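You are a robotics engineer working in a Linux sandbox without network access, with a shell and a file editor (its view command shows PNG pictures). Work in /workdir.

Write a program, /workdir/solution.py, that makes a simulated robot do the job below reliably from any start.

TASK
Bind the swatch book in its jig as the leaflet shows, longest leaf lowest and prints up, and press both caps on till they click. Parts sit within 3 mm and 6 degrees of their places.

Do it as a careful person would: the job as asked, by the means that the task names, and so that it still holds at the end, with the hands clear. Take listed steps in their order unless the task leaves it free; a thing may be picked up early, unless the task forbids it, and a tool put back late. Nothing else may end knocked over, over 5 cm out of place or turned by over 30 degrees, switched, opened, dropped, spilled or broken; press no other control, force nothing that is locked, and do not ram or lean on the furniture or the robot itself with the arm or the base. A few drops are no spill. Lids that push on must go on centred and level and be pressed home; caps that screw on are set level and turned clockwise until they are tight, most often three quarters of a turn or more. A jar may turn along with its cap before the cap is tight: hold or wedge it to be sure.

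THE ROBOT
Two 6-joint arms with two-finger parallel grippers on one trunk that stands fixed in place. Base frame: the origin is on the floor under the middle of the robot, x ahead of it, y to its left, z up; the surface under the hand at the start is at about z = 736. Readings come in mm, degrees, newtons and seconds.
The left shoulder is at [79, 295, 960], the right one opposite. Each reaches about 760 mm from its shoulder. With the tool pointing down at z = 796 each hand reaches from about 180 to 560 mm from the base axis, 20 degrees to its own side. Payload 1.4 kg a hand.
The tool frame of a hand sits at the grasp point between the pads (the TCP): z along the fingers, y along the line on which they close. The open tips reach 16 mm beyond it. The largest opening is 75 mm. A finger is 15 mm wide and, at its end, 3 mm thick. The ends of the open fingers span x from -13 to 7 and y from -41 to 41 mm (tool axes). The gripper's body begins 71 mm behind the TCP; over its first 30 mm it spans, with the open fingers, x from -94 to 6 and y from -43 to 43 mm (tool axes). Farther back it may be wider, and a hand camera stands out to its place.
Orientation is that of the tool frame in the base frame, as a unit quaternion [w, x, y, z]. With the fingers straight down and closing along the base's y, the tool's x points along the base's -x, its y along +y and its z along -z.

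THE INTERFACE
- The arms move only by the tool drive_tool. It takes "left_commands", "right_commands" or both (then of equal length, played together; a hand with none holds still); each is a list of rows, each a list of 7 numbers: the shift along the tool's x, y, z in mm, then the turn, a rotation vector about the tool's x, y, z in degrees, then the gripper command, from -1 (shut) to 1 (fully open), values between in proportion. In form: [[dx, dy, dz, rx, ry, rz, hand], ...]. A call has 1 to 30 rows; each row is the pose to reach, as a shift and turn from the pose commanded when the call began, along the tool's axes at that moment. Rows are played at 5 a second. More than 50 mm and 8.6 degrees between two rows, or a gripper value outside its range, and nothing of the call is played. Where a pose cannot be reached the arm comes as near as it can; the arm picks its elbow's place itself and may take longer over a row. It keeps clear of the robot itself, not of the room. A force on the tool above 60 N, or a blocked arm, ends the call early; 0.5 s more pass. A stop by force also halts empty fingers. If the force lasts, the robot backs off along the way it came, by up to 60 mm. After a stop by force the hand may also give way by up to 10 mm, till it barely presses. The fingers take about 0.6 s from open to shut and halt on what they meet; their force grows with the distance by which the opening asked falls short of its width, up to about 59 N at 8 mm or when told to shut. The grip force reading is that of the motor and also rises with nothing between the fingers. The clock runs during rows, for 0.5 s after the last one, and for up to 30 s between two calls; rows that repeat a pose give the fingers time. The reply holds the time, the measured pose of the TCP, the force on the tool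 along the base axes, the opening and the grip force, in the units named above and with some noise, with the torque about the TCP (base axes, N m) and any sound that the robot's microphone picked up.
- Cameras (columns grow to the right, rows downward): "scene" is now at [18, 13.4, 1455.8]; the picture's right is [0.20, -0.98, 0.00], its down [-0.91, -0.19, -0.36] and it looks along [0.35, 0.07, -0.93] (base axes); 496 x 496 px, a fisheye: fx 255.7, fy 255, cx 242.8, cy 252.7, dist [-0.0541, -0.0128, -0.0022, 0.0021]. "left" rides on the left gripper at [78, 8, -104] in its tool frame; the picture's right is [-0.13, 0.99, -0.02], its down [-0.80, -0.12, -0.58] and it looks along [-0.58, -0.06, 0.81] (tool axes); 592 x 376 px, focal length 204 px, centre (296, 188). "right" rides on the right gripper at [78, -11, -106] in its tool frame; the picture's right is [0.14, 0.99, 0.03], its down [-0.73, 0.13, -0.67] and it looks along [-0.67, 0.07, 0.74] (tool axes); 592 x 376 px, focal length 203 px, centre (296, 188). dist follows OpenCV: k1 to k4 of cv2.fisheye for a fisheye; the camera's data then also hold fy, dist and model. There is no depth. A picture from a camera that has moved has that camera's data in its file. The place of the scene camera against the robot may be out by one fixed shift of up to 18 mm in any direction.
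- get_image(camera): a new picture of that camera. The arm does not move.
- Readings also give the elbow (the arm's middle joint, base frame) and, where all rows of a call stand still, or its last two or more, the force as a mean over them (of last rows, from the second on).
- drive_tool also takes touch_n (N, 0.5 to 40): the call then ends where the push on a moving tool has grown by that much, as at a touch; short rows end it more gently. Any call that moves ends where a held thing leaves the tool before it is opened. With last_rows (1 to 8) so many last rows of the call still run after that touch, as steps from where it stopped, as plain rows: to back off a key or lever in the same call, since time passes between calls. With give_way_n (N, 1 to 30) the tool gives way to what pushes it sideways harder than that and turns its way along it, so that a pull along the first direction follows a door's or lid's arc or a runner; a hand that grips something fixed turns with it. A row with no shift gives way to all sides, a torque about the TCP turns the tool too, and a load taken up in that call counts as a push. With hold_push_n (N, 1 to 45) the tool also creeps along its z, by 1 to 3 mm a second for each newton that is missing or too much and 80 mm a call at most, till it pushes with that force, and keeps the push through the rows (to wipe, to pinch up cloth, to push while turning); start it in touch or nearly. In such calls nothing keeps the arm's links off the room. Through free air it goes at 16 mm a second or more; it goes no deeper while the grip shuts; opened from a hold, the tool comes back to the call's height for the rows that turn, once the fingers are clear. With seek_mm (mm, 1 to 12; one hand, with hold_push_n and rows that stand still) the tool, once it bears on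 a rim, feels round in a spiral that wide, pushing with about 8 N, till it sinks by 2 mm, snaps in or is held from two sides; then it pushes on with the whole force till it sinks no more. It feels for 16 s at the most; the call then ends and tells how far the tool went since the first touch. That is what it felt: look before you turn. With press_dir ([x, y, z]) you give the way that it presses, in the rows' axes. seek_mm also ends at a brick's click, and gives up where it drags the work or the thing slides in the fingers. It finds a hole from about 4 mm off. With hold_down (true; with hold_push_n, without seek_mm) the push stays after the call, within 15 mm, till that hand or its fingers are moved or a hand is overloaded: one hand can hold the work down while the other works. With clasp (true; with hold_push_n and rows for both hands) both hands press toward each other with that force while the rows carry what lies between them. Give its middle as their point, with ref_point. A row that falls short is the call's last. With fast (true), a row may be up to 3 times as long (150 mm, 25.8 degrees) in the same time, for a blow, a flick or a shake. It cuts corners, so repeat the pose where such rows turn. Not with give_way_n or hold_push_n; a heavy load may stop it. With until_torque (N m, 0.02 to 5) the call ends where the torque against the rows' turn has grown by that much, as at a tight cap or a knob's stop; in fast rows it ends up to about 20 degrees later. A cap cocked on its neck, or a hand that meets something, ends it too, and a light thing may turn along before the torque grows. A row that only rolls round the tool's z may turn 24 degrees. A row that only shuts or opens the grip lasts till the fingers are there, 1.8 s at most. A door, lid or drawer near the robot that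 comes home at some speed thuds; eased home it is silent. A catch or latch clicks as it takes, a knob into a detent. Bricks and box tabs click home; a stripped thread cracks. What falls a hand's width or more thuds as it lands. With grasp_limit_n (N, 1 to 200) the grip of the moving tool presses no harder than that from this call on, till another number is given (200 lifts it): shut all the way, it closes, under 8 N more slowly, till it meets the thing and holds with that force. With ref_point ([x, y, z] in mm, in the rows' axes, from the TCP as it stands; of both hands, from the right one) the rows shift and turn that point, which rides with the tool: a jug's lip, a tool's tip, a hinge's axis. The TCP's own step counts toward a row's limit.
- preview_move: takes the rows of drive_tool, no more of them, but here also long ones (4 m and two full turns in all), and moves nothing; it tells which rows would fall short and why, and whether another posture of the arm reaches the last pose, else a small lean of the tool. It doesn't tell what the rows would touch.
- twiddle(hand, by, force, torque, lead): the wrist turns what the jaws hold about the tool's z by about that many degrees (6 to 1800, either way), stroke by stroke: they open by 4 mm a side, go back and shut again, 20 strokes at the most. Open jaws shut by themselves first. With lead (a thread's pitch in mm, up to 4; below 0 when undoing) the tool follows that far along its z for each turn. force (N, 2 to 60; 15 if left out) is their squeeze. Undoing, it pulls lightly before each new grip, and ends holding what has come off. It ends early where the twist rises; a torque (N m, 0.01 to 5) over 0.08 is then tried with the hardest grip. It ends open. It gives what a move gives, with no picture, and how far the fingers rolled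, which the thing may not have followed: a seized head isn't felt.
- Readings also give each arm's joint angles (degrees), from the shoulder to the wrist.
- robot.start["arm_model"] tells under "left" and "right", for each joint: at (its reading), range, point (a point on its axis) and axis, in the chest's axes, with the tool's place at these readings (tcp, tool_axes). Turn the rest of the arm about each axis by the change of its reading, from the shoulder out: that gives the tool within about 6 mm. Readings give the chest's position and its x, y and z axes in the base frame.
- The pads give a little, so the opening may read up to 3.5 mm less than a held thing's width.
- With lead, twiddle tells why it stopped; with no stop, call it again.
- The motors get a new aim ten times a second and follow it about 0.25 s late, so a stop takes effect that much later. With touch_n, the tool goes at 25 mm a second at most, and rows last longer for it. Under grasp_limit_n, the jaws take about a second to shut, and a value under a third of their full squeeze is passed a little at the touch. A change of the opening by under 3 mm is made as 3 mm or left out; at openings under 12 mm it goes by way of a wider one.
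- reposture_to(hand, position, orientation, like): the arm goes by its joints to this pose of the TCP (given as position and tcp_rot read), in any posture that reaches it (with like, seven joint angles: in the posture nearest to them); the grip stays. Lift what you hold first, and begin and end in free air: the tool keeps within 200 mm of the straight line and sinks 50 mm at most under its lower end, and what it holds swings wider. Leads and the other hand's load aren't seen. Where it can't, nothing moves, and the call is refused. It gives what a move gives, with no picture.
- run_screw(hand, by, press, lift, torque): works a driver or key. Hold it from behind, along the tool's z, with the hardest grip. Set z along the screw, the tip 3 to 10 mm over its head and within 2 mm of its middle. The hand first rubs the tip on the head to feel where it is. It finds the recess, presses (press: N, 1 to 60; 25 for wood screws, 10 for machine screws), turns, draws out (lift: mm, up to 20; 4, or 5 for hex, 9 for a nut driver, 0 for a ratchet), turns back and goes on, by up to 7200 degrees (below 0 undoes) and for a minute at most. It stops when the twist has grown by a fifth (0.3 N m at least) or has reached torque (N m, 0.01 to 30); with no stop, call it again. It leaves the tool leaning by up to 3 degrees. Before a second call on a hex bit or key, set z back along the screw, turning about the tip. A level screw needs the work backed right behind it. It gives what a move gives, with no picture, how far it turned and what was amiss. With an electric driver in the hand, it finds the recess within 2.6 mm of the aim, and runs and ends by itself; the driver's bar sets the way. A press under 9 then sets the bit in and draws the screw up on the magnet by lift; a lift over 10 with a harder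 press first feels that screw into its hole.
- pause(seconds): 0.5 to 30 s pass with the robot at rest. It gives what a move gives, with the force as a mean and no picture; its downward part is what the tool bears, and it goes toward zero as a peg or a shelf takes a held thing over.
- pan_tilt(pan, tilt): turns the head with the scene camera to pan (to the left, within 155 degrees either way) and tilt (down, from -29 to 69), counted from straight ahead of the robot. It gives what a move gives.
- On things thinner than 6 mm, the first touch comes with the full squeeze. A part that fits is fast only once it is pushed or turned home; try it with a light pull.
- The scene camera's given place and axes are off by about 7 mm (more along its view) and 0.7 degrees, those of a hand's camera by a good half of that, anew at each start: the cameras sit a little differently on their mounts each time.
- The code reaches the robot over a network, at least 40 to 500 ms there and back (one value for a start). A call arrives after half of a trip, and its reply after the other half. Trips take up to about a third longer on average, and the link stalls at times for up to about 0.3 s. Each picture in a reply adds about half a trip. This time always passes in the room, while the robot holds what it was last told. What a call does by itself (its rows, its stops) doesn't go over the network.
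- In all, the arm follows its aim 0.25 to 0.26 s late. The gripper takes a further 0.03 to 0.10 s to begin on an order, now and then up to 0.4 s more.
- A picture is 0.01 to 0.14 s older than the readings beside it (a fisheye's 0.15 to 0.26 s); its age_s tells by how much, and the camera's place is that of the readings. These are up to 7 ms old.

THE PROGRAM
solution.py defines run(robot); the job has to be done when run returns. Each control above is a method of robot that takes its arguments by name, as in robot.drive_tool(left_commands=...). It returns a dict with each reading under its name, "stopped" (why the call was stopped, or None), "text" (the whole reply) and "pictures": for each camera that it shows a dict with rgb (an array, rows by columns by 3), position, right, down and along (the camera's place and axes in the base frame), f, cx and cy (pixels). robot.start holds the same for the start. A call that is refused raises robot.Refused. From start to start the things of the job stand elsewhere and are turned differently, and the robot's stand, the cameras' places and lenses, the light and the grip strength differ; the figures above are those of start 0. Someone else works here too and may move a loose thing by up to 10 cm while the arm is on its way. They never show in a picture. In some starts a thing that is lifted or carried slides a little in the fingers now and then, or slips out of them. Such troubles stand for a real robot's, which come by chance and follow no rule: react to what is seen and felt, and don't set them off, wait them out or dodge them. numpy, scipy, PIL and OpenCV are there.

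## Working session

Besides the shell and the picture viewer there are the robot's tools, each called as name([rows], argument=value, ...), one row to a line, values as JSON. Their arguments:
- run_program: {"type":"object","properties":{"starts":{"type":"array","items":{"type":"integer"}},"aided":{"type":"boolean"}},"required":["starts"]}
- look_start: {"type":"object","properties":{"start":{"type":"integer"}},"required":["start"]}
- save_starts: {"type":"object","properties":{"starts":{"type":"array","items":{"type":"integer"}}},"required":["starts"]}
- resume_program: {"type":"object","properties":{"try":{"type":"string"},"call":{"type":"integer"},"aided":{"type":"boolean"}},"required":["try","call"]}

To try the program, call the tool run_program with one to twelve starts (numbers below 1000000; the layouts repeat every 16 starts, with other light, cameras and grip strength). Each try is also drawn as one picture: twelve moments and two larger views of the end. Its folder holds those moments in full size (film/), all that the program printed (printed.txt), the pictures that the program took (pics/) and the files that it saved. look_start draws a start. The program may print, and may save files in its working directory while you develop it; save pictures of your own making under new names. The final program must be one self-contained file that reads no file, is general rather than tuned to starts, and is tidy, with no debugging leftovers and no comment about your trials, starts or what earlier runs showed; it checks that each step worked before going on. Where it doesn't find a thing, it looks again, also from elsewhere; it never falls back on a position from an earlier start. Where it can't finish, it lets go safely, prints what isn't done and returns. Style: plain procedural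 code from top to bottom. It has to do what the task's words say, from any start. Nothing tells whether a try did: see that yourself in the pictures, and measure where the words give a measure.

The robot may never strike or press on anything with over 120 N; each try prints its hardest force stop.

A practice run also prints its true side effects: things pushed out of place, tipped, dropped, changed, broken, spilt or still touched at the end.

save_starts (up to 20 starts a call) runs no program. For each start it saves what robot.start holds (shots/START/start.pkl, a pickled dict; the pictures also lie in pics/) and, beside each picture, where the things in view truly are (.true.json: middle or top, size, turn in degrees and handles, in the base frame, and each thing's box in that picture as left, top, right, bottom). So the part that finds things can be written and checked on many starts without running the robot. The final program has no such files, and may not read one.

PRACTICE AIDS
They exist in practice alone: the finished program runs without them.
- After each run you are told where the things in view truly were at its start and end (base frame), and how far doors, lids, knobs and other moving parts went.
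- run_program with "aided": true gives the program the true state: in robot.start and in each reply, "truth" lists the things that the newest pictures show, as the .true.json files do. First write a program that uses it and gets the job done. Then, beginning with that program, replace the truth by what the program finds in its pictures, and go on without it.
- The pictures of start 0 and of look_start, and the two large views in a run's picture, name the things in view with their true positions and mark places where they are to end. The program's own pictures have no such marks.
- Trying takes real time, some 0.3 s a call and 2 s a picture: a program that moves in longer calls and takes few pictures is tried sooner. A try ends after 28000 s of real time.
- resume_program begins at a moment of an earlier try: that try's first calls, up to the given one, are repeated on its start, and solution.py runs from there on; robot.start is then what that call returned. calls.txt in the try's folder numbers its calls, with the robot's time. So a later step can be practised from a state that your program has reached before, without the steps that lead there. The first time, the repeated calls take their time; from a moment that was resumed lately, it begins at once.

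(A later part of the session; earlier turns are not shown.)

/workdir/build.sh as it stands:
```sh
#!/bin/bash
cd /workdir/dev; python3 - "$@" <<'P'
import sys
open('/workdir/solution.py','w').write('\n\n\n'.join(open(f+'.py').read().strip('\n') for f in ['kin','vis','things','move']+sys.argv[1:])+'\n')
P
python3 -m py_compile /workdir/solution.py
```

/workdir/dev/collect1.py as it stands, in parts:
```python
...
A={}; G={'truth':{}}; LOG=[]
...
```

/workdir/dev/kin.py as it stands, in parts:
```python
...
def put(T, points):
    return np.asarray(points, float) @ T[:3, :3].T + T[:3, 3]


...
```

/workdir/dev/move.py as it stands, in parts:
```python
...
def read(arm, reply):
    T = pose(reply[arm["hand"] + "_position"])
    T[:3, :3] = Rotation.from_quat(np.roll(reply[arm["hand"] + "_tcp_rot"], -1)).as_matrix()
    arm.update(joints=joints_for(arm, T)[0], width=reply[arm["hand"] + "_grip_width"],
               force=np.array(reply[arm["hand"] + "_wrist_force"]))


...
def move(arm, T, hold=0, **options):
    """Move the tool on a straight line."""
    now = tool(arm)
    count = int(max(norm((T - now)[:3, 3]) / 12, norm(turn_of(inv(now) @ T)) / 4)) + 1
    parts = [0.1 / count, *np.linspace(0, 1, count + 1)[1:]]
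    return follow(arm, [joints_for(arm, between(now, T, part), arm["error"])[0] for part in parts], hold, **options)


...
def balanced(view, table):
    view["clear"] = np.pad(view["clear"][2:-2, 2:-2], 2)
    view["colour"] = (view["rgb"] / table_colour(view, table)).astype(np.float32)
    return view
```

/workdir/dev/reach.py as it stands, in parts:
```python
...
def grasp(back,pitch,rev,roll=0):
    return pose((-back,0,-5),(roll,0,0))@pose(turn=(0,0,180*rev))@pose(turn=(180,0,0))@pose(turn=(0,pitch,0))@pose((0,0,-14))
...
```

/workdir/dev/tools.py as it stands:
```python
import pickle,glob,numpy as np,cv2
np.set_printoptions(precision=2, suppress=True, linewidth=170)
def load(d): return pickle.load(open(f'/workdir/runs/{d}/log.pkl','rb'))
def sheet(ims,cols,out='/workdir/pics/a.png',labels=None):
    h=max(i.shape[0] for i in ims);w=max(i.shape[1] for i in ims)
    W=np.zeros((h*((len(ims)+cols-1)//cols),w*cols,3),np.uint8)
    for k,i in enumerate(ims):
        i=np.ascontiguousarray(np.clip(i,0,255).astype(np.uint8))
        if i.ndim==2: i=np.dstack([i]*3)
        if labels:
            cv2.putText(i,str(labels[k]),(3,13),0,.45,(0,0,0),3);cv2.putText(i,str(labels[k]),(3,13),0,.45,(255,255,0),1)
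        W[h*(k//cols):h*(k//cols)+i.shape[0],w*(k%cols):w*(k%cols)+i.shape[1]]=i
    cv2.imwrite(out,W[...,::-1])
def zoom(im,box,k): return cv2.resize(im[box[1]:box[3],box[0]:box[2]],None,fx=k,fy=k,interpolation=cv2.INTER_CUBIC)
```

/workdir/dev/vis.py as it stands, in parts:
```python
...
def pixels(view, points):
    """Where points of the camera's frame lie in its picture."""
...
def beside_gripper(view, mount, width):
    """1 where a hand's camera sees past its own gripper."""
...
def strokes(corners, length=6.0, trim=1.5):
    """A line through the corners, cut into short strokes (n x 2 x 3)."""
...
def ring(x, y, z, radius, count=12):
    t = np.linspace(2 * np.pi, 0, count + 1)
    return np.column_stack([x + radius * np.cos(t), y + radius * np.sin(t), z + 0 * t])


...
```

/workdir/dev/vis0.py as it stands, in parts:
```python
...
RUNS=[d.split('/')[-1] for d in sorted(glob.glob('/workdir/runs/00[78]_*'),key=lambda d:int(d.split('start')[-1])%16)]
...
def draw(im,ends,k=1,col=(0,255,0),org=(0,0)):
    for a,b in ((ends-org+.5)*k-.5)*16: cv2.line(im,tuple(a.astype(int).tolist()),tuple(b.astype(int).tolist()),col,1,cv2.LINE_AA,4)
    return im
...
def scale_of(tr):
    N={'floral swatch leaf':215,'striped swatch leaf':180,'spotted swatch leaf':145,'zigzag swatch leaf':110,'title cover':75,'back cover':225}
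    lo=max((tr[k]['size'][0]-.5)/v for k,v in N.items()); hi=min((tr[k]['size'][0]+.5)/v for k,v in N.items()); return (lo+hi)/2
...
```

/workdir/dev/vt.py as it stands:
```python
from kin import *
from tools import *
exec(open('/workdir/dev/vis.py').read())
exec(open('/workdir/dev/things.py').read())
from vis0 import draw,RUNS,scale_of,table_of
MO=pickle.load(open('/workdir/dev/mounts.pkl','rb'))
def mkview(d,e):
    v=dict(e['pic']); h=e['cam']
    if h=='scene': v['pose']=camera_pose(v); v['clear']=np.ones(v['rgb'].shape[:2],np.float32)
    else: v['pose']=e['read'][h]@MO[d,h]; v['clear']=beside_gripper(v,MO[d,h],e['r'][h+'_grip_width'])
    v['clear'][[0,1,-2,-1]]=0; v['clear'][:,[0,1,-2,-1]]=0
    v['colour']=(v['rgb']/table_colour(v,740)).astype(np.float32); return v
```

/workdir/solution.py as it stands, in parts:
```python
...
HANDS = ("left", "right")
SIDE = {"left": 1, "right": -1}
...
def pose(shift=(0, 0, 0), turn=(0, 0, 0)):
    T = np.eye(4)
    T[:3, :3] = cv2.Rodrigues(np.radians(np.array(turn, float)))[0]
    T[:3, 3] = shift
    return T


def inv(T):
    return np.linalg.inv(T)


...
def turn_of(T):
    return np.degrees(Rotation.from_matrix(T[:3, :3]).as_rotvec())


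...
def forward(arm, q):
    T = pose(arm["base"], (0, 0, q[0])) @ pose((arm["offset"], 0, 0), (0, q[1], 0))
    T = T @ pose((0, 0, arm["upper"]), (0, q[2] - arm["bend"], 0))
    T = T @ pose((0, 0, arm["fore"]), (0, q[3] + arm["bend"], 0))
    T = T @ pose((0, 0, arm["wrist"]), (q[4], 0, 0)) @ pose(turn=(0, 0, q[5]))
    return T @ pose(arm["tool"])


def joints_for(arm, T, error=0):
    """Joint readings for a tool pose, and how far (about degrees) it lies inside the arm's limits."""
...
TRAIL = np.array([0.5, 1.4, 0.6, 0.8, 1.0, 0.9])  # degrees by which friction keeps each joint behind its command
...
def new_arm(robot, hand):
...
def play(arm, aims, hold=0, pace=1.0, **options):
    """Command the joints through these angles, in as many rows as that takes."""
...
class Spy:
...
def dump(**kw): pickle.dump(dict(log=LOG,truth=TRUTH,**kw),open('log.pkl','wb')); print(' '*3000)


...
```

```bash
cd /workdir && cut -c1-330 runs/010_start1/printed.txt | grep -v '^ *$'
```

```text
jig 0.875
jig 0.95
jig 0.9801980198019802
jig 1.0
mount 1.0 [-2.08  0.38  0.55]
[ 0.63 -0.9   2.2  -2.36  2.1   0.22] [[-1.14 -1.93  1.02  1.14  0.18  0.24]
 [-1.71 -2.69  1.09  0.77 -0.35 -0.2 ]
 [ 0.88 -0.29  0.64  0.64 -0.42 -0.21]
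 [ 0.9   0.76 -1.62 -0.99 -0.14 -0.2 ]]
0.13045031 [90.26 12.1  32.3 ]
0.19123535 [ 90.08 -14.12  32.3 ]
floral leaf 0.9688311688311688 [-2.78  2.14 -3.27] [ 0.04 -0.69 -0.08]
 off [ 1.69  2.68 -3.33] [-0.49 -0.07 -0.46]
floral leaf 0.9826086956521739 [-1.16  0.45 -1.06] [ 0.43  0.78 -0.01]
 off [-0.57 -2.41  0.45] [ 0.15 -0.45 -0.02]
floral leaf 0.9823529411764705 [ 0.24  0.42 -0.15] [ 0.18  0.06 -0.03]
 off [-0.96 -1.37  1.46] [ 0.36 -0.11  0.03]
grip 50.7 51.3 16.8
 held 0.92 [0.16 0.39 3.08] [-0.25  0.34  0.38] 50.7 [-1.   0.7  1.7]
 held 0.82 [0.12 0.43 3.04] [-0.38 -0.53  0.47] 50.7 [-0.8  0.9 -4. ]
 held 0.96 [0.21 0.33 3.72] [-0.37 -0.99  0.39] 50.7 [-6.1  4.   1.3]
h 12 # 29 jig 0.93 rel [-5.05  3.1  14.26] [-0.    0.07 -0.63]
 held 0.93 [0.22 0.4  3.57] [-0.32 -1.22  0.35] 50.7 [ 0.6 -0.7  2.1]
h 4 # 31 jig 0.95 rel [ 0.84 -1.43  8.09] [-0.   -0.12 -0.01]
 held 0.92 [0.22 0.4  3.53] [-0.35 -1.03  0.39] 50.7 [ 6.6 -3.5 -1.8]
h 4 # 33 jig 0.93 rel [ 0.8  -0.95  7.43] [0.15 0.21 0.05]
 held 0.93 [0.2  0.35 3.41] [ 0.25 -0.78  0.44] 50.7 [ 4.1 -2.1 -0.4]
h 4 # 35 jig 0.93 rel [0.77 0.09 6.23] [1.14 0.57 0.17]
 held 0.97 [0.22 0.25 3.86] [ 0.29 -0.97  0.43] 50.7 [13.1 -8.5 -2.3]
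h 4 # 37 jig 0.94 rel [0.41 2.97 3.16] [ 0.49 -0.55 -0.11]
 held 0.96 [0.21 0.26 3.83] [ 0.34 -0.96  0.43] 50.7 [-1.2  0.6  4.4]
h -7 # 39 jig 0.94 rel [0.38 2.82 3.14] [ 0.66 -0.55 -0.09]
 held 0.94 [-0.52  0.18 10.44] [-0.2  -8.32  0.25] 50.7 [-1.4 -1.3  9.7]
h -19.80000000000001 # 41 jig 0.90 rel [0.   3.04 3.62] [-0.18 -8.1  -0.39]
{'name': 'floral swatch leaf', 'centre': [461.0, 86.0, 776.0], 'size': [204.0, 51.0, 4.0], 'yaw': -86.0, 'tilt': 8, 'foot_top_z': [759.0, 792.0]} {'name': 'back cover', 'centre': [465.0, 84.0, 770.0], 'size': [214.0, 57.0, 32.0], 'yaw': -85.0, 'tilt': 0, 'foot_top_z': [754.0, 786.0]} [[-0.3  -1.64 -0.98 -1.8  -1.07 -0.62]
 [ 0.42  2.4   1.34  0.7   0.71  0.57]]
spotted leaf 0.9409090909090909 [-4.77 -0.51 -2.65] [ 0.46 -0.24 -0.11]
 off [ 1.82 -4.31  7.58] [ 1.07  0.46 -0.12]
spotted leaf 0.9818181818181818 [ 0.42  0.7  -0.61] [-0.05 -0.21  0.06]
 off [ 0.25  1.24 -3.98] [-0.48 -0.01  0.13]
spotted leaf 0.990909090909091 [-0.46 -1.1   1.03] [-0.26  0.23 -0.12]
 off [ 0.23 -2.07 -1.77] [0.28 0.08 0.01]
grip 50.7 51.3 27.5
 held 0.96 [-0.58  1.1  -2.74] [0.08 0.11 1.55] 50.7 [7.3 1.7 6.3]
 held 0.98 [-0.57  1.09 -2.72] [0.03 0.09 1.59] 50.7 [-1.   0.1 -3.8]
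 held 0.90 [-0.68  1.07 -2.87] [0.19 0.14 1.51] 50.7 [-0.3 -0.5  2.6]
h 12 # 60 jig 0.97 rel [-5.82  1.74 13.42] [-0.    0.06 -0.9 ]
 held 0.95 [-0.62  1.03 -2.68] [-0.01  0.    1.52] 50.7 [-4.2  0.8  2.6]
h 4 # 62 jig 0.70 rel [-8.39  2.14  8.63] [-0.18  0.19 -0.23]
 held 0.95 [-0.63  1.09 -2.73] [-0.47  0.08  1.53] 50.7 [ 9.3 -6.6 -2.2]
h 4 # 64 jig 0.86 rel [-1.01 -1.62  8.63] [-1.5   0.87  0.46]
 held 0.99 [-0.66  1.05 -2.78] [0.3  0.08 1.52] 50.7 [-9.2  5.9  0.8]
h 4 # 66 jig 0.80 rel [0.1  0.87 5.29] [ 0.95 -0.75 -0.  ]
 held 0.96 [-0.64  1.05 -2.76] [-0.05  0.09  1.5 ] 50.7 [10.9 -4.9 -1.1]
h 4 # 68 jig 0.84 rel [-0.44  0.06  7.18] [-0.42 -0.42 -0.01]
 held 0.95 [-0.68  1.06 -2.07] [-0.32 -0.86  1.44] 50.7 [ 2.2 -1.8  8.1]
h -7 # 70 jig 0.76 rel [0.3  0.18 3.31] [-0.47 -1.4  -0.13]
 held 0.97 [-1.21  0.9   2.48] [-1.18 -7.42  1.19] 50.5 [ 0.4 -3.  12.8]
h -16.00000000000001 # 72 jig 0.77 rel [-0.69  0.18  4.54] [-1.61 -7.86 -0.32]
{'name': 'spotted swatch leaf', 'centre': [462.0, 126.0, 782.0], 'size': [138.0, 51.0, 4.0], 'yaw': -85.0, 'tilt': 8, 'foot_top_z': [770.0, 793.0]} {'name': 'back cover', 'centre': [465.0, 85.0, 770.0], 'size': [214.0, 57.0, 32.0], 'yaw': -85.0, 'tilt': 0, 'foot_top_z': [754.0, 786.0]} [[-0.36 -2.03 -1.6  -1.8  -0.74 -0.65]
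 [ 0.82  2.4   1.6   1.12  2.    0.99]]
zigzag leaf 1.0 [-5.06  3.2  -4.09] [0.34 0.96 0.39]
 off [-2.01  3.56  5.39] [-0.7   0.51 -0.71]
zigzag leaf 0.9809523809523809 [-1.42 -0.1   0.39] [ 0.55  0.06 -0.4 ]
 off [ 1.01 -2.98 -2.61] [ 0.12 -0.09  0.37]
zigzag leaf 0.9833333333333334 [ 0.32 -0.05  0.54] [0.65 0.02 0.02]
 off [ 0.39  0.99 -0.75] [-0.2   0.09 -0.15]
grip 50.4 51.3 55.0
 held 0.93 [ 0.95  0.23 -0.07] [-0.67 -0.8   0.22] 50.4 [-0.8 -0.7  3.8]
 held 0.19 [ 3.89 -3.33  1.91] [ 0.99 -1.79  0.32] 50.2 [-0.8 -0.6 -4.7]
 held 0.96 [ 0.97  0.21 -0.07] [-0.13 -0.54  0.22] 50.2 [-2.1 -0.7  3.4]
h 12 # 91 jig 0.81 rel [-4.14  1.39 15.57] [-1.89  1.05 -0.39]
 held 0.96 [ 0.96  0.24 -0.1 ] [-0.27 -0.49  0.22] 50.2 [-8.4 -1.   2.6]
h 4 # 93 jig 0.72 rel [-2.79  1.82  8.22] [ 0.08  0.61 -0.45]
 held 0.97 [ 0.98  0.26 -0.13] [-0.25 -0.41  0.23] 50.2 [-2.1 -0.1  2.3]
h 4 # 95 jig 0.72 rel [-2.7   1.71  8.16] [ 0.12  0.66 -0.43]
 held 0.94 [ 1.01  0.24 -0.17] [-0.29 -0.38  0.22] 50.2 [ 0.4 -0.1  1.8]
h 4 # 97 jig 0.67 rel [-2.68  1.49  8.23] [0.09 0.47 0.24]
 held 0.96 [ 0.98  0.2  -0.17] [-0.41 -0.36  0.18] 50.2 [-4.  -1.5  0.5]
h 4 # 99 jig 0.90 rel [ 0.52 -0.73  8.75] [-0.26 -0.42 -0.03]
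 held 0.94 [ 0.94  0.23 -0.05] [-0.43 -0.52  0.21] 50.2 [-2.2  0.2 10.2]
h -7 # 101 jig 0.85 rel [ 0.29 -1.12  8.64] [0.38 2.07 0.74]
 held 0.94 [ 0.95  0.25 -0.08] [-0.42 -0.5   0.21] 50.2 [-2.8  3.  16.9]
h -12.20000000000001 # 103 jig 0.82 rel [-1.4  -2.01  8.38] [0.13 2.9  0.62]
{'name': 'zigzag swatch leaf', 'centre': [466.0, 136.0, 784.0], 'size': [104.0, 51.0, 4.0], 'yaw': -78.0, 'tilt': 12, 'foot_top_z': [772.0, 797.0]} {'name': 'back cover', 'centre': [466.0, 84.0, 770.0], 'size': [214.0, 57.0, 32.0], 'yaw': -85.0, 'tilt': 0, 'foot_top_z': [754.0, 786.0]} [[-0.97 -1.45 -1.05 -1.8  -2.   -0.53]
 [-0.04  2.4   1.17  0.44  0.    0.67]]
```

```bash
cd /workdir/dev && cat >> vt.py <<'E'
exec(open('/workdir/dev/move.py').read())
def mkv(e):
    v=dict(e); v['clear']=beside_gripper(v,e['mount'],e['width']); return balanced(v,e['table'])
E
python3 - <<'E'
from vt import *
D=load('010_start1'); I=[];L=[]; s=D['s']
for e in D['log']:
    if e['n'] in (35,68,99): I.append(e['rgb'][:,100:500]); L.append(e['n'])
I.append(D['log'][-1]['rgb'][:,100:500]);L.append('end')
for e in D['log']:
    if e['n'] in (31,35,37,68,70,72,99,101):
        c=pixels(e,e['held'][:3,3]).astype(int); o=(c[0]-50,max(0,c[1]-50))
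        im=zoom(e['rgb'],(*o,o[0]+100,o[1]+94),4)
        draw(im,pixels(e,put(e['posts'],strokes(ring(0,14*s,0,1.5),trim=0))),4,org=o)
        I.append(im); L.append(e['n'])
sheet(I,4,labels=L)
E
```

```text
(no output)
```

View /workdir/pics/a.png

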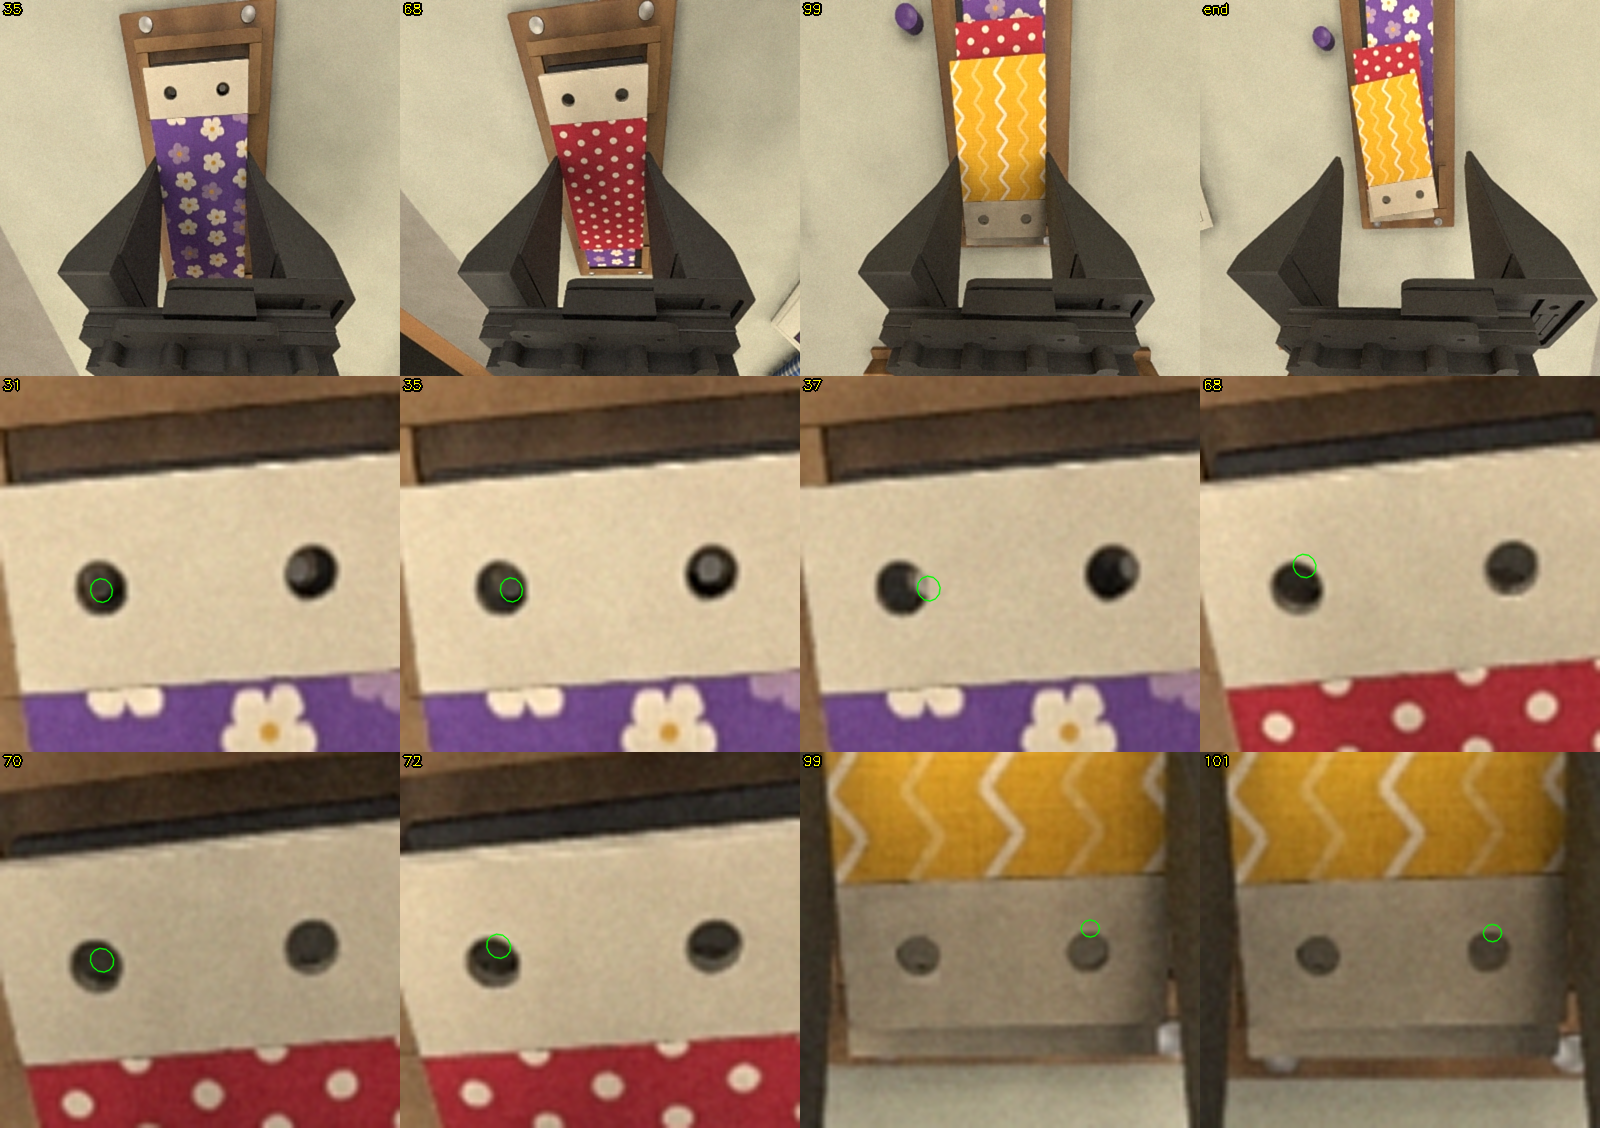

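```bash
cd /workdir/dev
python3 - <<'E'
from reach import *
for d in RUNS:
    D=load(d); tr=D['truth']; A=D['arms']; s=scale_of(tr)
    b=tr['back cover']; J=pose((*b['centre'][:2],b['foot_top_z'][0]+10),(0,0,b['yaw']+180))@pose((96*s,0,0))
    def need(h,X,p,back=35):
        for r in sorted(range(-30,31),key=abs):
            if min(joints_for(A[h],pose((0,0,z))@X@grasp(back,p,0,r))[1] for z in (0,40))>2: return r
        return '-'
    print(d[9:],'jig L',[need('left',J,p) for p in(0,5,10,15)],'R',[need('right',J,p) for p in(15,25)],end=' ')
    for n,h in (('floral swatch leaf','left'),('spotted swatch leaf','left'),('zigzag swatch leaf','left'),('striped swatch leaf','right'),('title cover','right')):
        t=tr[n]; L=pose(t['centre'],(0,0,t['yaw']+180))@pose((t['size'][0]/2-13*s,0,2))
        print(n[:3],[need(h,L,p) for p in (-10,10)],end=' ')
    print()
E
cat > exp3.py <<'E'
def down(p,hd): return pose(p,(0,0,hd))@pose(turn=(180,0,0))
def go(arm,T,hold=0):
    q,r=joints_for(arm,T,arm['error']); assert r>0
    return play(arm,np.linspace(arm['joints'],q,int(abs(q-arm['joints']).max()/5)+2)[1:],hold)
def run(robot):
    robot=Spy(robot); arms=[new_arm(robot,h) for h in HANDS]; arm=arms[0]; R=[]
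    for a in arms: go(a,down([200,500*SIDE[a['hand']],960],180+55*SIDE[a['hand']]))
    rng=np.random.default_rng(0)
    for p in([380,150,830],[480,150,830]):
        go(arm,down(p,90)@pose(turn=(0,12,0)),8); q0=arm['aim'].copy()
        for i in range(70):
            d=rng.choice([.1,.2,.4,.8,2.],6)*np.sign(rng.normal(size=6)+(q0-arm['joints'])*.7)*(rng.random(6)>.15)
            j0,a0=arm['joints'],arm['aim']; r=play(arm,[j0+d*.1+TRAIL*np.sign(d),j0+d+TRAIL*np.sign(d)],3); j1=arm['joints']
            r=play(arm,[arm['aim']],1); R.append((j0,a0,d,arm['aim'],j1,arm['joints'],r['left_joint angles'],r['left_wrist_force'],r['left_torque']))
    go(arm,down([330,100,800],160),5)
    print('before',arm['aim']-arm['joints'])
    for kw in(dict(touch_n=15),dict(),dict(hold_push_n=20)):
        a0=arm['aim']; T0=forward(arm,a0)
        q=a0 if 'hold_push_n' in kw else joints_for(arm,T0@pose((0,0,120)))[0]
        r=play(arm,np.linspace(a0,q,20)[1:],3,**kw); print(r['text'] if not kw else (r['left_position'],r['left_wrist_force'],r['time']),{k for k in r if not k.startswith(('left','right'))})
        arm['aim']=arm['joints']; r=play(arm,[arm['aim']],3); print('still',r['left_position'],r['left_wrist_force'])
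        o=[]
        for sg in(1,-1): play(arm,[a0,a0+3*sg,a0],8); o.append(arm['joints'])
        D=inv(T0)@forward(arm,np.mean(o,0)); print(kw,'aim off',D[:3,3],turn_of(D),a0-o); arm['aim']=np.mean(o,0)
    dump(R=R,arm={k:v for k,v in arm.items() if k!='robot'})
E
../build.sh dbg exp3
```

```text
0 jig L [0, 0, 0, 0] R ['-', '-'] flo [0, 0] spo [0, 0] zig [0, 0] str [0, 0] tit [0, 0] 
1 jig L [0, 0, 0, 0] R ['-', '-'] flo [0, 0] spo [0, 0] zig [0, 0] str [0, 0] tit [11, 14] 
18 jig L [0, 0, 0, 0] R ['-', '-'] flo [6, 0] spo [0, 0] zig [6, 0] str [0, 0] tit [0, 0] 
3 jig L [0, 0, 0, 0] R ['-', '-'] flo [23, 0] spo [0, 0] zig ['-', '-'] str [0, 0] tit [0, 0] 
4 jig L [0, -2, -6, -10] R ['-', '-'] flo [0, 0] spo [-4, -5] zig [0, 0] str [0, 0] tit [0, 0] 
5 jig L [0, 0, 0, 0] R ['-', '-'] flo [12, 0] spo [0, 0] zig ['-', 15] str [0, 0] tit [0, 0] 
6 jig L [0, 0, 0, 0] R ['-', '-'] flo [13, 0] spo [0, 0] zig ['-', '-'] str [0, 0] tit [0, 0] 
7 jig L [0, -2, -8, -15] R [0, 0] flo [0, 0] spo [0, 0] zig [0, 0] str ['-', '-'] tit ['-', -21] 
8 jig L [-5, -10, -15, -22] R [0, 0] flo [0, 0] spo [-1, 0] zig [0, 0] str [0, 0] tit ['-', 0] 
9 jig L [0, 0, 0, 0] R ['-', '-'] flo [0, 0] spo [0, 0] zig [0, 0] str [0, 0] tit [0, 0] 
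10 jig L [0, 0, 0, 0] R ['-', '-'] flo [0, 0] spo [0, 0] zig [0, 0] str [0, 0] tit [0, 0] 
11 jig L [0, 0, -2, -5] R ['-', '-'] flo [0, 0] spo [0, -5] zig [0, 0] str [0, 0] tit [0, -5] 
12 jig L [0, 0, 0, 0] R ['-', '-'] flo [0, 0] spo [-7, -10] zig [0, 0] str [0, 0] tit [0, 0] 
13 jig L [-7, -10, -13, -17] R ['-', '-'] flo [0, 0] spo [-10, -17] zig [0, 0] str [0, 0] tit ['-', 0] 
14 jig L [0, 0, -2, -6] R ['-', '-'] flo [0, 0] spo [0, 0] zig [0, 0] str [0, 0] tit [0, 0] 
15 jig L [-25, -30, '-', '-'] R [0, 0] flo [0, 0] spo [-7, -22] zig [0, 0] str [0, 0] tit [0, 0] 
```

run_program(starts=[4,12], aided=true)

```text
start 4: the program ran to its end; ended at 426 s after 298 calls; force stops 0; side effects: none; picture: runs/011_start4/film.png
truly, at the start (base frame, mm): floral swatch leaf middle [495.0, 236.0, 767.0], turned -95.0 degrees; striped swatch leaf middle [393.0, -297.0, 768.0], turned 93.0 degrees; spotted swatch leaf middle [590.0, 228.0, 767.0], turned -95.0 degrees; zigzag swatch leaf middle [394.0, 226.0, 767.0], turned -91.0 degrees; title cover middle [482.0, -295.0, 768.0], turned -87.0 degrees; post cap middle [417.0, -444.0, 752.0], turned 65.0 degrees; post cap middle [551.0, -132.0, 752.0], turned -157.0 degrees; short leaf rest middle [439.0, -295.0, 755.0], turned -87.0 degrees; long leaf rest middle [495.0, 236.0, 755.0], turned -95.0 degrees
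truly, at the end (base frame, mm): floral swatch leaf middle [495.0, 236.0, 767.0], turned -95.0 degrees; striped swatch leaf middle [393.0, -297.0, 768.0], turned 93.0 degrees; spotted swatch leaf middle [590.0, 228.0, 767.0], turned -95.0 degrees; zigzag swatch leaf middle [394.0, 226.0, 767.0], turned -91.0 degrees; title cover middle [482.0, -295.0, 768.0], turned -87.0 degrees; post cap middle [417.0, -444.0, 752.0], turned 65.0 degrees; post cap middle [551.0, -132.0, 752.0], turned -157.0 degrees; back cover middle [488.0, -7.0, 772.0], turned -91.0 degrees; long leaf rest middle [495.0, 236.0, 755.0], turned -95.0 degrees; short leaf rest middle [439.0, -295.0, 755.0], turned -87.0 degrees; leaflet middle [781.0, -7.0, 882.0], turned -94.0 degrees

start 12: the program ran to its end; ended at 450 s after 298 calls; force stops 0; side effects: none; picture: runs/011_start12/film.png
truly, at the start (base frame, mm): floral swatch leaf middle [509.0, 392.0, 766.0], turned -72.0 degrees; striped swatch leaf middle [365.0, -257.0, 767.0], turned 87.0 degrees; spotted swatch leaf middle [599.0, 421.0, 766.0], turned -72.0 degrees; zigzag swatch leaf middle [418.0, 362.0, 760.0], turned -72.0 degrees; title cover middle [453.0, -257.0, 767.0], turned 85.0 degrees; post cap middle [464.0, -374.0, 751.0], turned 77.0 degrees; post cap middle [485.0, -107.0, 751.0], turned -79.0 degrees; short leaf rest middle [410.0, -259.0, 755.0], turned -93.0 degrees; long leaf rest middle [521.0, 373.0, 754.0], turned -52.0 degrees
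truly, at the end (base frame, mm): floral swatch leaf middle [509.0, 392.0, 766.0], turned -72.0 degrees; striped swatch leaf middle [365.0, -257.0, 767.0], turned 87.0 degrees; spotted swatch leaf middle [599.0, 421.0, 766.0], turned -72.0 degrees; zigzag swatch leaf middle [418.0, 362.0, 760.0], turned -72.0 degrees; title cover middle [453.0, -257.0, 767.0], turned 85.0 degrees; post cap middle [464.0, -374.0, 751.0], turned 77.0 degrees; post cap middle [485.0, -107.0, 751.0], turned -79.0 degrees; back cover middle [482.0, 42.0, 767.0], turned -94.0 degrees; long leaf rest middle [521.0, 373.0, 754.0], turned -52.0 degrees; short leaf rest middle [410.0, -259.0, 755.0], turned -93.0 degrees; leaflet middle [676.0, -54.0, 878.0], turned -82.0 degrees
```

```bash
cd /workdir && cut -c1-400 runs/011_start4/printed.txt | grep -v '^ *$' | grep -v ^right; grep 'aim off\|still' runs/011_start12/printed.txt
```

```text
before [-0.19 -1.42  0.58 -0.82  0.89 -0.58]
  #287 drive_tool stopped in row 12 (left hand): the force on the tool changed by as much as was asked; the commanded pose now lies on the row's line, as far along as the tool got ["stopped in row 12 (left hand): the force on the tool changed by as much as was asked; the commanded pose now lies on the row's line, as far along as the tool got"]
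([340.5, 97.8, 762.5], [0.8, 1.3, 2.2], 392.7) {'chest axes', 'stopped in row 12 (left hand)', 'truth', 'chest position', 'pictures', 'time', 'stopped', 'text', 'head pan, tilt'}
still [340.5, 97.8, 762.6] [0.6, 1.3, 2.5]
{'touch_n': 15} aim off [ 1.67 -0.63  2.9 ] [0.02 0.58 0.19] [[-0.15 -1.89 -0.7  -0.59 -1.04 -0.93]
 [ 0.36  0.76  0.8   0.51  0.72  0.77]]
time: 405.5
left_position: [334.8, 93.5, 753.5]
left_tcp_rot: [-0.011, 0.174, 0.985, -0.009]
left_wrist_force: [-3.7, 5.9, 42.4]
left_mean force: [-3.85, 5.69, 41.68]
left_torque: [-0.36, 0.01, 0.06]
left_grip_width: 74.9
left_finger_force: 0.0
left_joint angles: [34.4, 42.1, 0.0, 102.0, 36.8, 88.6, 14.5]
left_elbow: [222.0, 189.1, 1155.9]
left joints allow a turn about the tool's z of: [140.0, -100.0]
chest position: [-0.4, 0.0, 960.1]
chest axes: [[1.0, 0.0, 0.0005], [0.0, 1.0, 0.0], [-0.0005, 0.0, 1.0]]
head pan, tilt: [14.3, 40.7] {'chest axes', 'truth', 'chest position', 'pictures', 'time', 'stopped', 'text', 'head pan, tilt'}
still [334.8, 93.5, 753.5] [-3.8, 5.6, 42.9]
{} aim off [-10.33  -4.08  37.45] [ 1.   -3.67 -0.01] [[ 0.03 -4.01 -3.   10.47 -0.39  0.17]
 [ 0.37 -3.42 -3.86 11.43  0.32  0.27]]
([336.2, 92.8, 759.6], [-0.4, 3.5, 22.0], 418.5) {'chest axes', 'truth', 'chest position', 'pictures', 'time', 'stopped', 'text', 'head pan, tilt'}
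still [336.2, 92.8, 759.6] [-1.2, 2.3, 21.7]
{'hold_push_n': 20} aim off [-0.27 -0.01  0.01] [0.04 0.17 0.22] [[-0.2  -0.22  0.29 -0.26 -0.42 -0.3 ]
 [ 0.16 -0.12  0.3  -0.3   0.26 -0.18]]
still [342.6, 99.5, 761.5] [-0.1, -0.5, 1.5]
{'touch_n': 15} aim off [ 1.69 -0.73  1.82] [0.05 0.45 0.07] [[-0.17 -1.6  -0.75 -0.87 -0.68 -0.83]
still [333.0, 95.8, 756.2] [-6.2, 1.4, 44.0]
{} aim off [-8.32 -2.77 37.05] [ 0.67 -3.25  0.33] [[-0.35 -3.88 -2.98  9.8  -0.96 -0.54]
still [334.5, 94.2, 760.5] [-4.9, -2.0, 22.0]
{'hold_push_n': 20} aim off [-0.14  0.18 -1.01] [ 1.58  0.41 -0.27] [[-1.24  0.15  0.04 -0.24 -2.78 -1.05]
```

```bash
cd /workdir/dev
cat > t_step.py <<'E'
from vt import *
import matplotlib; matplotlib.use('Agg'); import matplotlib.pyplot as P
f,ax=P.subplots(4,6,figsize=(18,10))
for k,d in enumerate(('011_start4','011_start12')):
    D=load(d); R=D['R']; arm=D['arm']
    j0,a0,dd,a1,j1,j2=[np.array([r[i] for r in R]) for i in range(6)]
    tau=[]
    for r in R:
        T=forward(arm,r[5]); J=np.array([np.r_[(X-T)[:3,3]/1000,np.radians(turn_of(X@inv(T)))]/np.radians(.01) for X in [forward(arm,r[5]+.01*e) for e in np.eye(6)]]); tau.append(-J@np.r_[r[7],r[8]])
    tau=np.array(tau)
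    print([np.polyfit(np.radians(a1-j2)[:,j],tau[:,j],1).round(2) for j in range(6)])
    for j in range(6):
        prev=np.sign((a0-j0)[:,j])*np.sign(dd[:,j])
        for b,mk in((slice(0,70),'o'),(slice(70,140),'x')):
            x=np.sign(dd[b,j])*np.sqrt(abs(dd[b,j]))+np.random.normal(size=70)*.02
            ax[2*k,j].scatter(x,(j1-j0-dd)[b,j],c=prev[b],marker=mk,cmap='coolwarm',s=14); ax[2*k+1,j].scatter(x,(j2-j1)[b,j],marker=mk,s=14)
        ax[2*k,j].grid(); ax[2*k+1,j].grid()
P.tight_layout(); P.savefig('/workdir/pics/a.png',dpi=85)
E
python3 t_step.py
```

```text
Traceback (most recent call last):
  File "/workdir/dev/t_step.py", line 2, in <module>
    import matplotlib; matplotlib.use('Agg'); import matplotlib.pyplot as P
    ^^^^^^^^^^^^^^^^^
ModuleNotFoundError: No module named 'matplotlib'
```

View /workdir/pics/a.png

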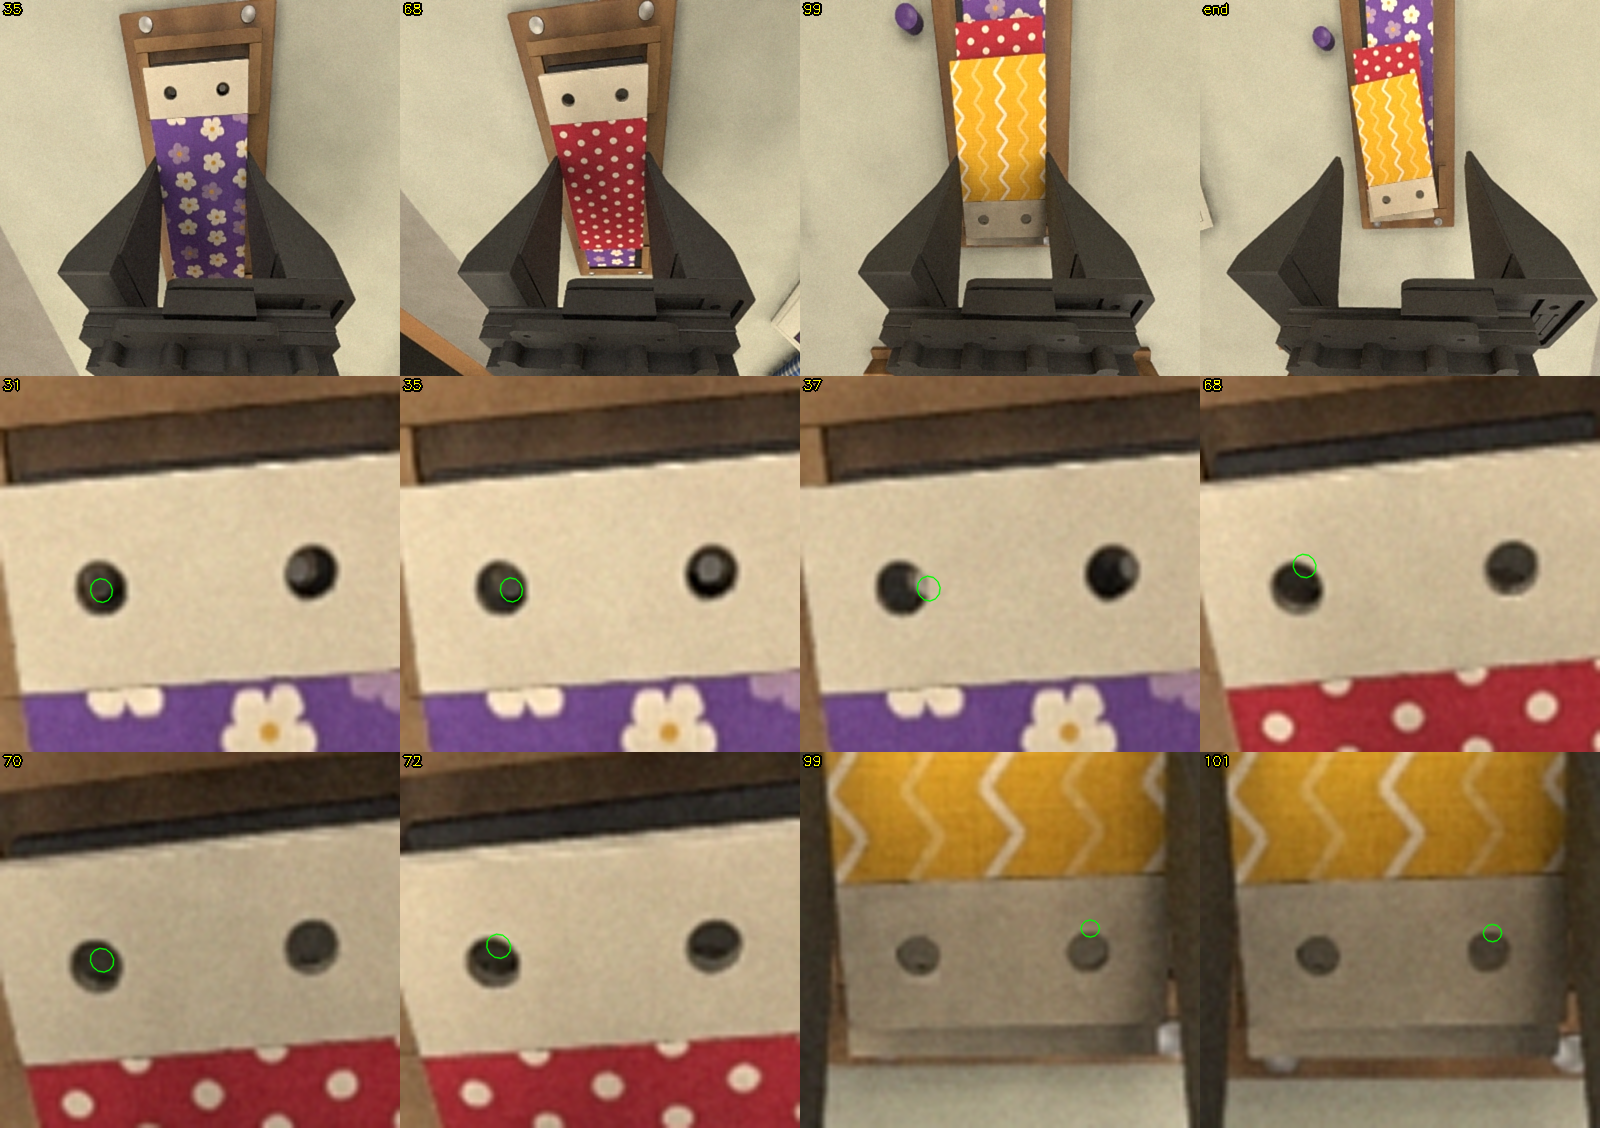

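```bash
cd /workdir/dev && cat >> tools.py <<'E'
def plot(x,y,c,xr,yr,size=240,grid=.5):
    im=np.full((size,size,3),255,np.uint8); f=lambda a,b:(int((a/xr+1)/2*size),int((1-b/yr)/2*size))
    for g in np.arange(-10,10)*grid: cv2.line(im,f(-xr,g),f(xr,g),(200,)*3 if g else (0,0,0))
    cv2.line(im,f(0,-yr),f(0,yr),(0,0,0)); im[:,0]=0; im[0]=0
    for a,b,k in zip(x,y,c): cv2.circle(im,f(a,b),2,[(255,0,0),(255,160,0),(0,0,255),(0,170,200)][int(k)],-1)
    return im
E
cat > t_step.py <<'E'
from vt import *
I=[]
for k,d in enumerate(('011_start4','011_start12')):
    D=load(d); R=D['R']; arm=D['arm']
    j0,a0,dd,a1,j1,j2=[np.array([r[i] for r in R]) for i in range(6)]
    tau=[]
    for r in R:
        T=forward(arm,r[5]); J=np.array([np.r_[(X-T)[:3,3]/1000,np.radians(turn_of(X@inv(T)))]/np.radians(.01) for X in [forward(arm,r[5]+.01*e) for e in np.eye(6)]]); tau.append(-J@np.r_[r[7],r[8]])
    tau=np.array(tau)
    print([np.polyfit(np.radians(a1-j2)[:,j],tau[:,j],1).round(2).tolist() for j in range(6)],abs(j2-j1).mean(0))
    for j in range(6):
        prev=np.sign((a0-j0)[:,j])*np.sign(dd[:,j])>0
        I.append(plot(np.sign(dd[:,j])*np.sqrt(abs(dd[:,j]))+np.random.normal(size=140)*.03,(j2-j0-dd)[:,j],prev+2*(np.arange(140)>=70),1.6,1,grid=.2))
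sheet(I,6)
E
python3 t_step.py
```

```text
[[39.43, -0.06], [3.31, -0.29], [102.27, 0.84], [3.19, 0.08], [7.7, -0.06], [5.58, -0.01]] [0.   0.01 0.01 0.01 0.01 0.01]
[[42.58, 0.12], [5.64, -0.24], [92.55, 0.37], [15.73, 0.16], [6.67, -0.08], [7.85, -0.01]] [0.   0.01 0.01 0.01 0.01 0.01]
```

View /workdir/pics/a.png

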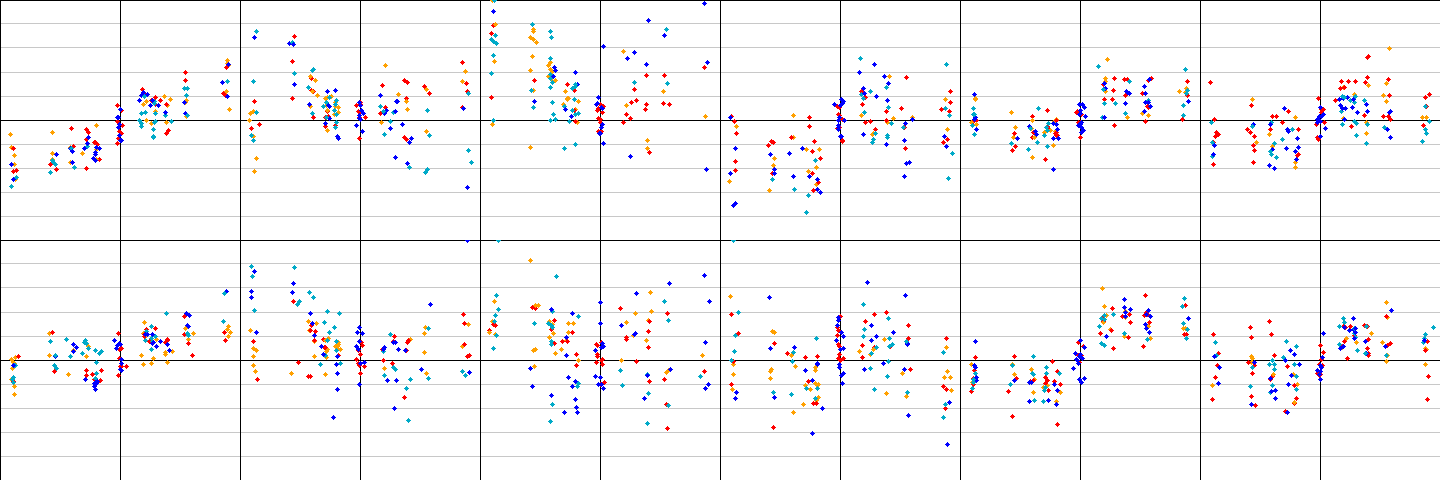

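```bash
cd /workdir/dev && cat > t_step.py <<'E'
from vt import *
I=[]
for k,d in enumerate(('011_start4','011_start12')):
    D=load(d); R=D['R']; arm=D['arm']
    j0,a0,dd,a1,j1,j2,ja=[np.array([r[i] for r in R]) for i in range(7)]
    ja=ja[:,[0,1,3,4,5,6]]; sg=np.sign([np.corrcoef(ja[:,j],j2[:,j])[0,1] for j in range(6)]); ja=ja*sg; off=(j2-ja).mean(0); print(sg,off,(j2-ja).std(0)); ja=ja+off
    for j in range(6):
        ok=np.arange(140)%70>0; mv=(ja-np.roll(ja,1,0))[:,j]; push=(a1-np.roll(ja,1,0))[:,j]; o={0:4,1:2,2:1,3:2,4:0,5:4}[j]
        I.append(plot(push[ok],(push-mv)[ok],((dd[:,o]>0)*2+(abs(dd[:,o])<.5))[ok],3.6,2.2,grid=.5))
    if k==0:
        for i in range(5,30): print((a1[i]-ja[i-1])[1:4],(ja[i]-ja[i-1])[1:4],(a1[i]-ja[i])[1:4],R[i][7])
sheet(I,6)
E
python3 t_step.py
```

```text
[-1.  1.  1.  1. -1. -1.] [ 0.01  0.02  0.   -0.02 90.    0.01] [0.03 0.06 0.1  0.09 0.05 0.06]
[-1.82  2.69  1.56] [-0.3  2.6  0.8] [-1.52  0.09  0.76] [5.4, -2.0, -3.4]
[-3.32 -1.48 -2.75] [-1.8 -0.7 -2.3] [-1.52 -0.78 -0.45] [-0.5, -0.8, -2.9]
[ 1.75 -1.24 -0.07] [ 0.6 -0.4  0.1] [ 1.15 -0.84 -0.17] [-7.1, 5.2, 1.4]
[-1.54 -0.8  -1.25] [-0.1  0.  -0.6] [-1.44 -0.8  -0.65] [-0.5, 0.8, -3.5]
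[-0.01 -2.67  1.6 ] [ 0. -2.  1.] [-0.01 -0.67  0.6 ] [-2.5, 3.1, -1.0]
[-1.55  0.59 -0.74] [-0.1  0.  -0.1] [-1.45  0.59 -0.64] [6.1, -3.7, -0.7]
[-1.57  1.04  2.69] [0.  0.2 2.1] [-1.57  0.84  0.59] [6.0, -4.0, -1.1]
[-1.58  1.    0.03] [0.  0.3 0. ] [-1.58  0.7   0.03] [6.2, -5.0, -1.3]
[-1.5  -0.07 -1.64] [ 0.  -0.1 -1.3] [-1.5   0.03 -0.34] [3.9, -3.0, -1.3]
[0.   0.01 0.02] [0.1 0.  0. ] [-0.1   0.01  0.02] [0.2, -1.8, -0.6]
[ 1.77  0.79 -0.94] [ 0.7  0.2 -0.6] [ 1.07  0.59 -0.34] [-0.4, -0.6, 3.2]
[3.4  0.67 2.81] [2.5 0.1 2. ] [0.9  0.57 0.81] [-0.1, 1.0, 1.9]
[-3.49  0.09 -0.97] [-1.9  0.  -0.7] [-1.59  0.09 -0.27] [5.4, -4.1, -1.0]
[ 3.36  0.69 -0.89] [ 2.1  0.6 -0.5] [ 1.26  0.09 -0.39] [-0.5, 2.2, 3.2]
[-0.03 -0.73 -1.59] [-0.1  0.  -1. ] [ 0.07 -0.73 -0.59] [-1.4, 1.2, 0.0]
[-1.88  1.16 -0.11] [-0.1  0.6  0. ] [-1.78  0.56 -0.11] [5.9, -6.2, -2.9]
[-1.54 -2.55 -2.81] [-0.1 -1.7 -2.1] [-1.44 -0.85 -0.71] [0.2, -0.9, -3.8]
[-1.48 -1.46  0.04] [ 0.  -0.2  0.1] [-1.48 -1.26 -0.06] [0.5, 0.7, -4.2]
[-1.63  1.43  2.78] [0.  0.9 2.1] [-1.63  0.53  0.68] [6.9, -4.7, -3.1]
[-1.54  1.46 -0.03] [0.  1.1 0. ] [-1.54  0.36 -0.03] [6.7, -5.1, -2.1]
[-1.8   2.6   0.91] [-0.1  2.1  0.2] [-1.7   0.5   0.71] [5.7, -5.2, -2.7]
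[-3.37 -0.77 -0.76] [-2.3  0.  -0.5] [-1.07 -0.77 -0.26] [1.5, -1.1, -2.4]
[-1.89 -1.33  2.75] [-0.4  0.   1.8] [-1.49 -1.33  0.95] [1.0, 0.4, -4.0]
[-1.78 -0.99 -1.23] [ 0.   0.  -0.6] [-1.78 -0.99 -0.63] [0.3, -0.8, -3.6]
[ 1.48 -0.83  2.82] [0.2 0.  1.8] [ 1.28 -0.83  1.02] [-3.3, 2.6, 1.0]
[-1.  1.  1.  1. -1. -1.] [ 0.01 -0.02  0.05 -0.04 90.    0.01] [0.04 0.06 0.1  0.09 0.05 0.06]
```

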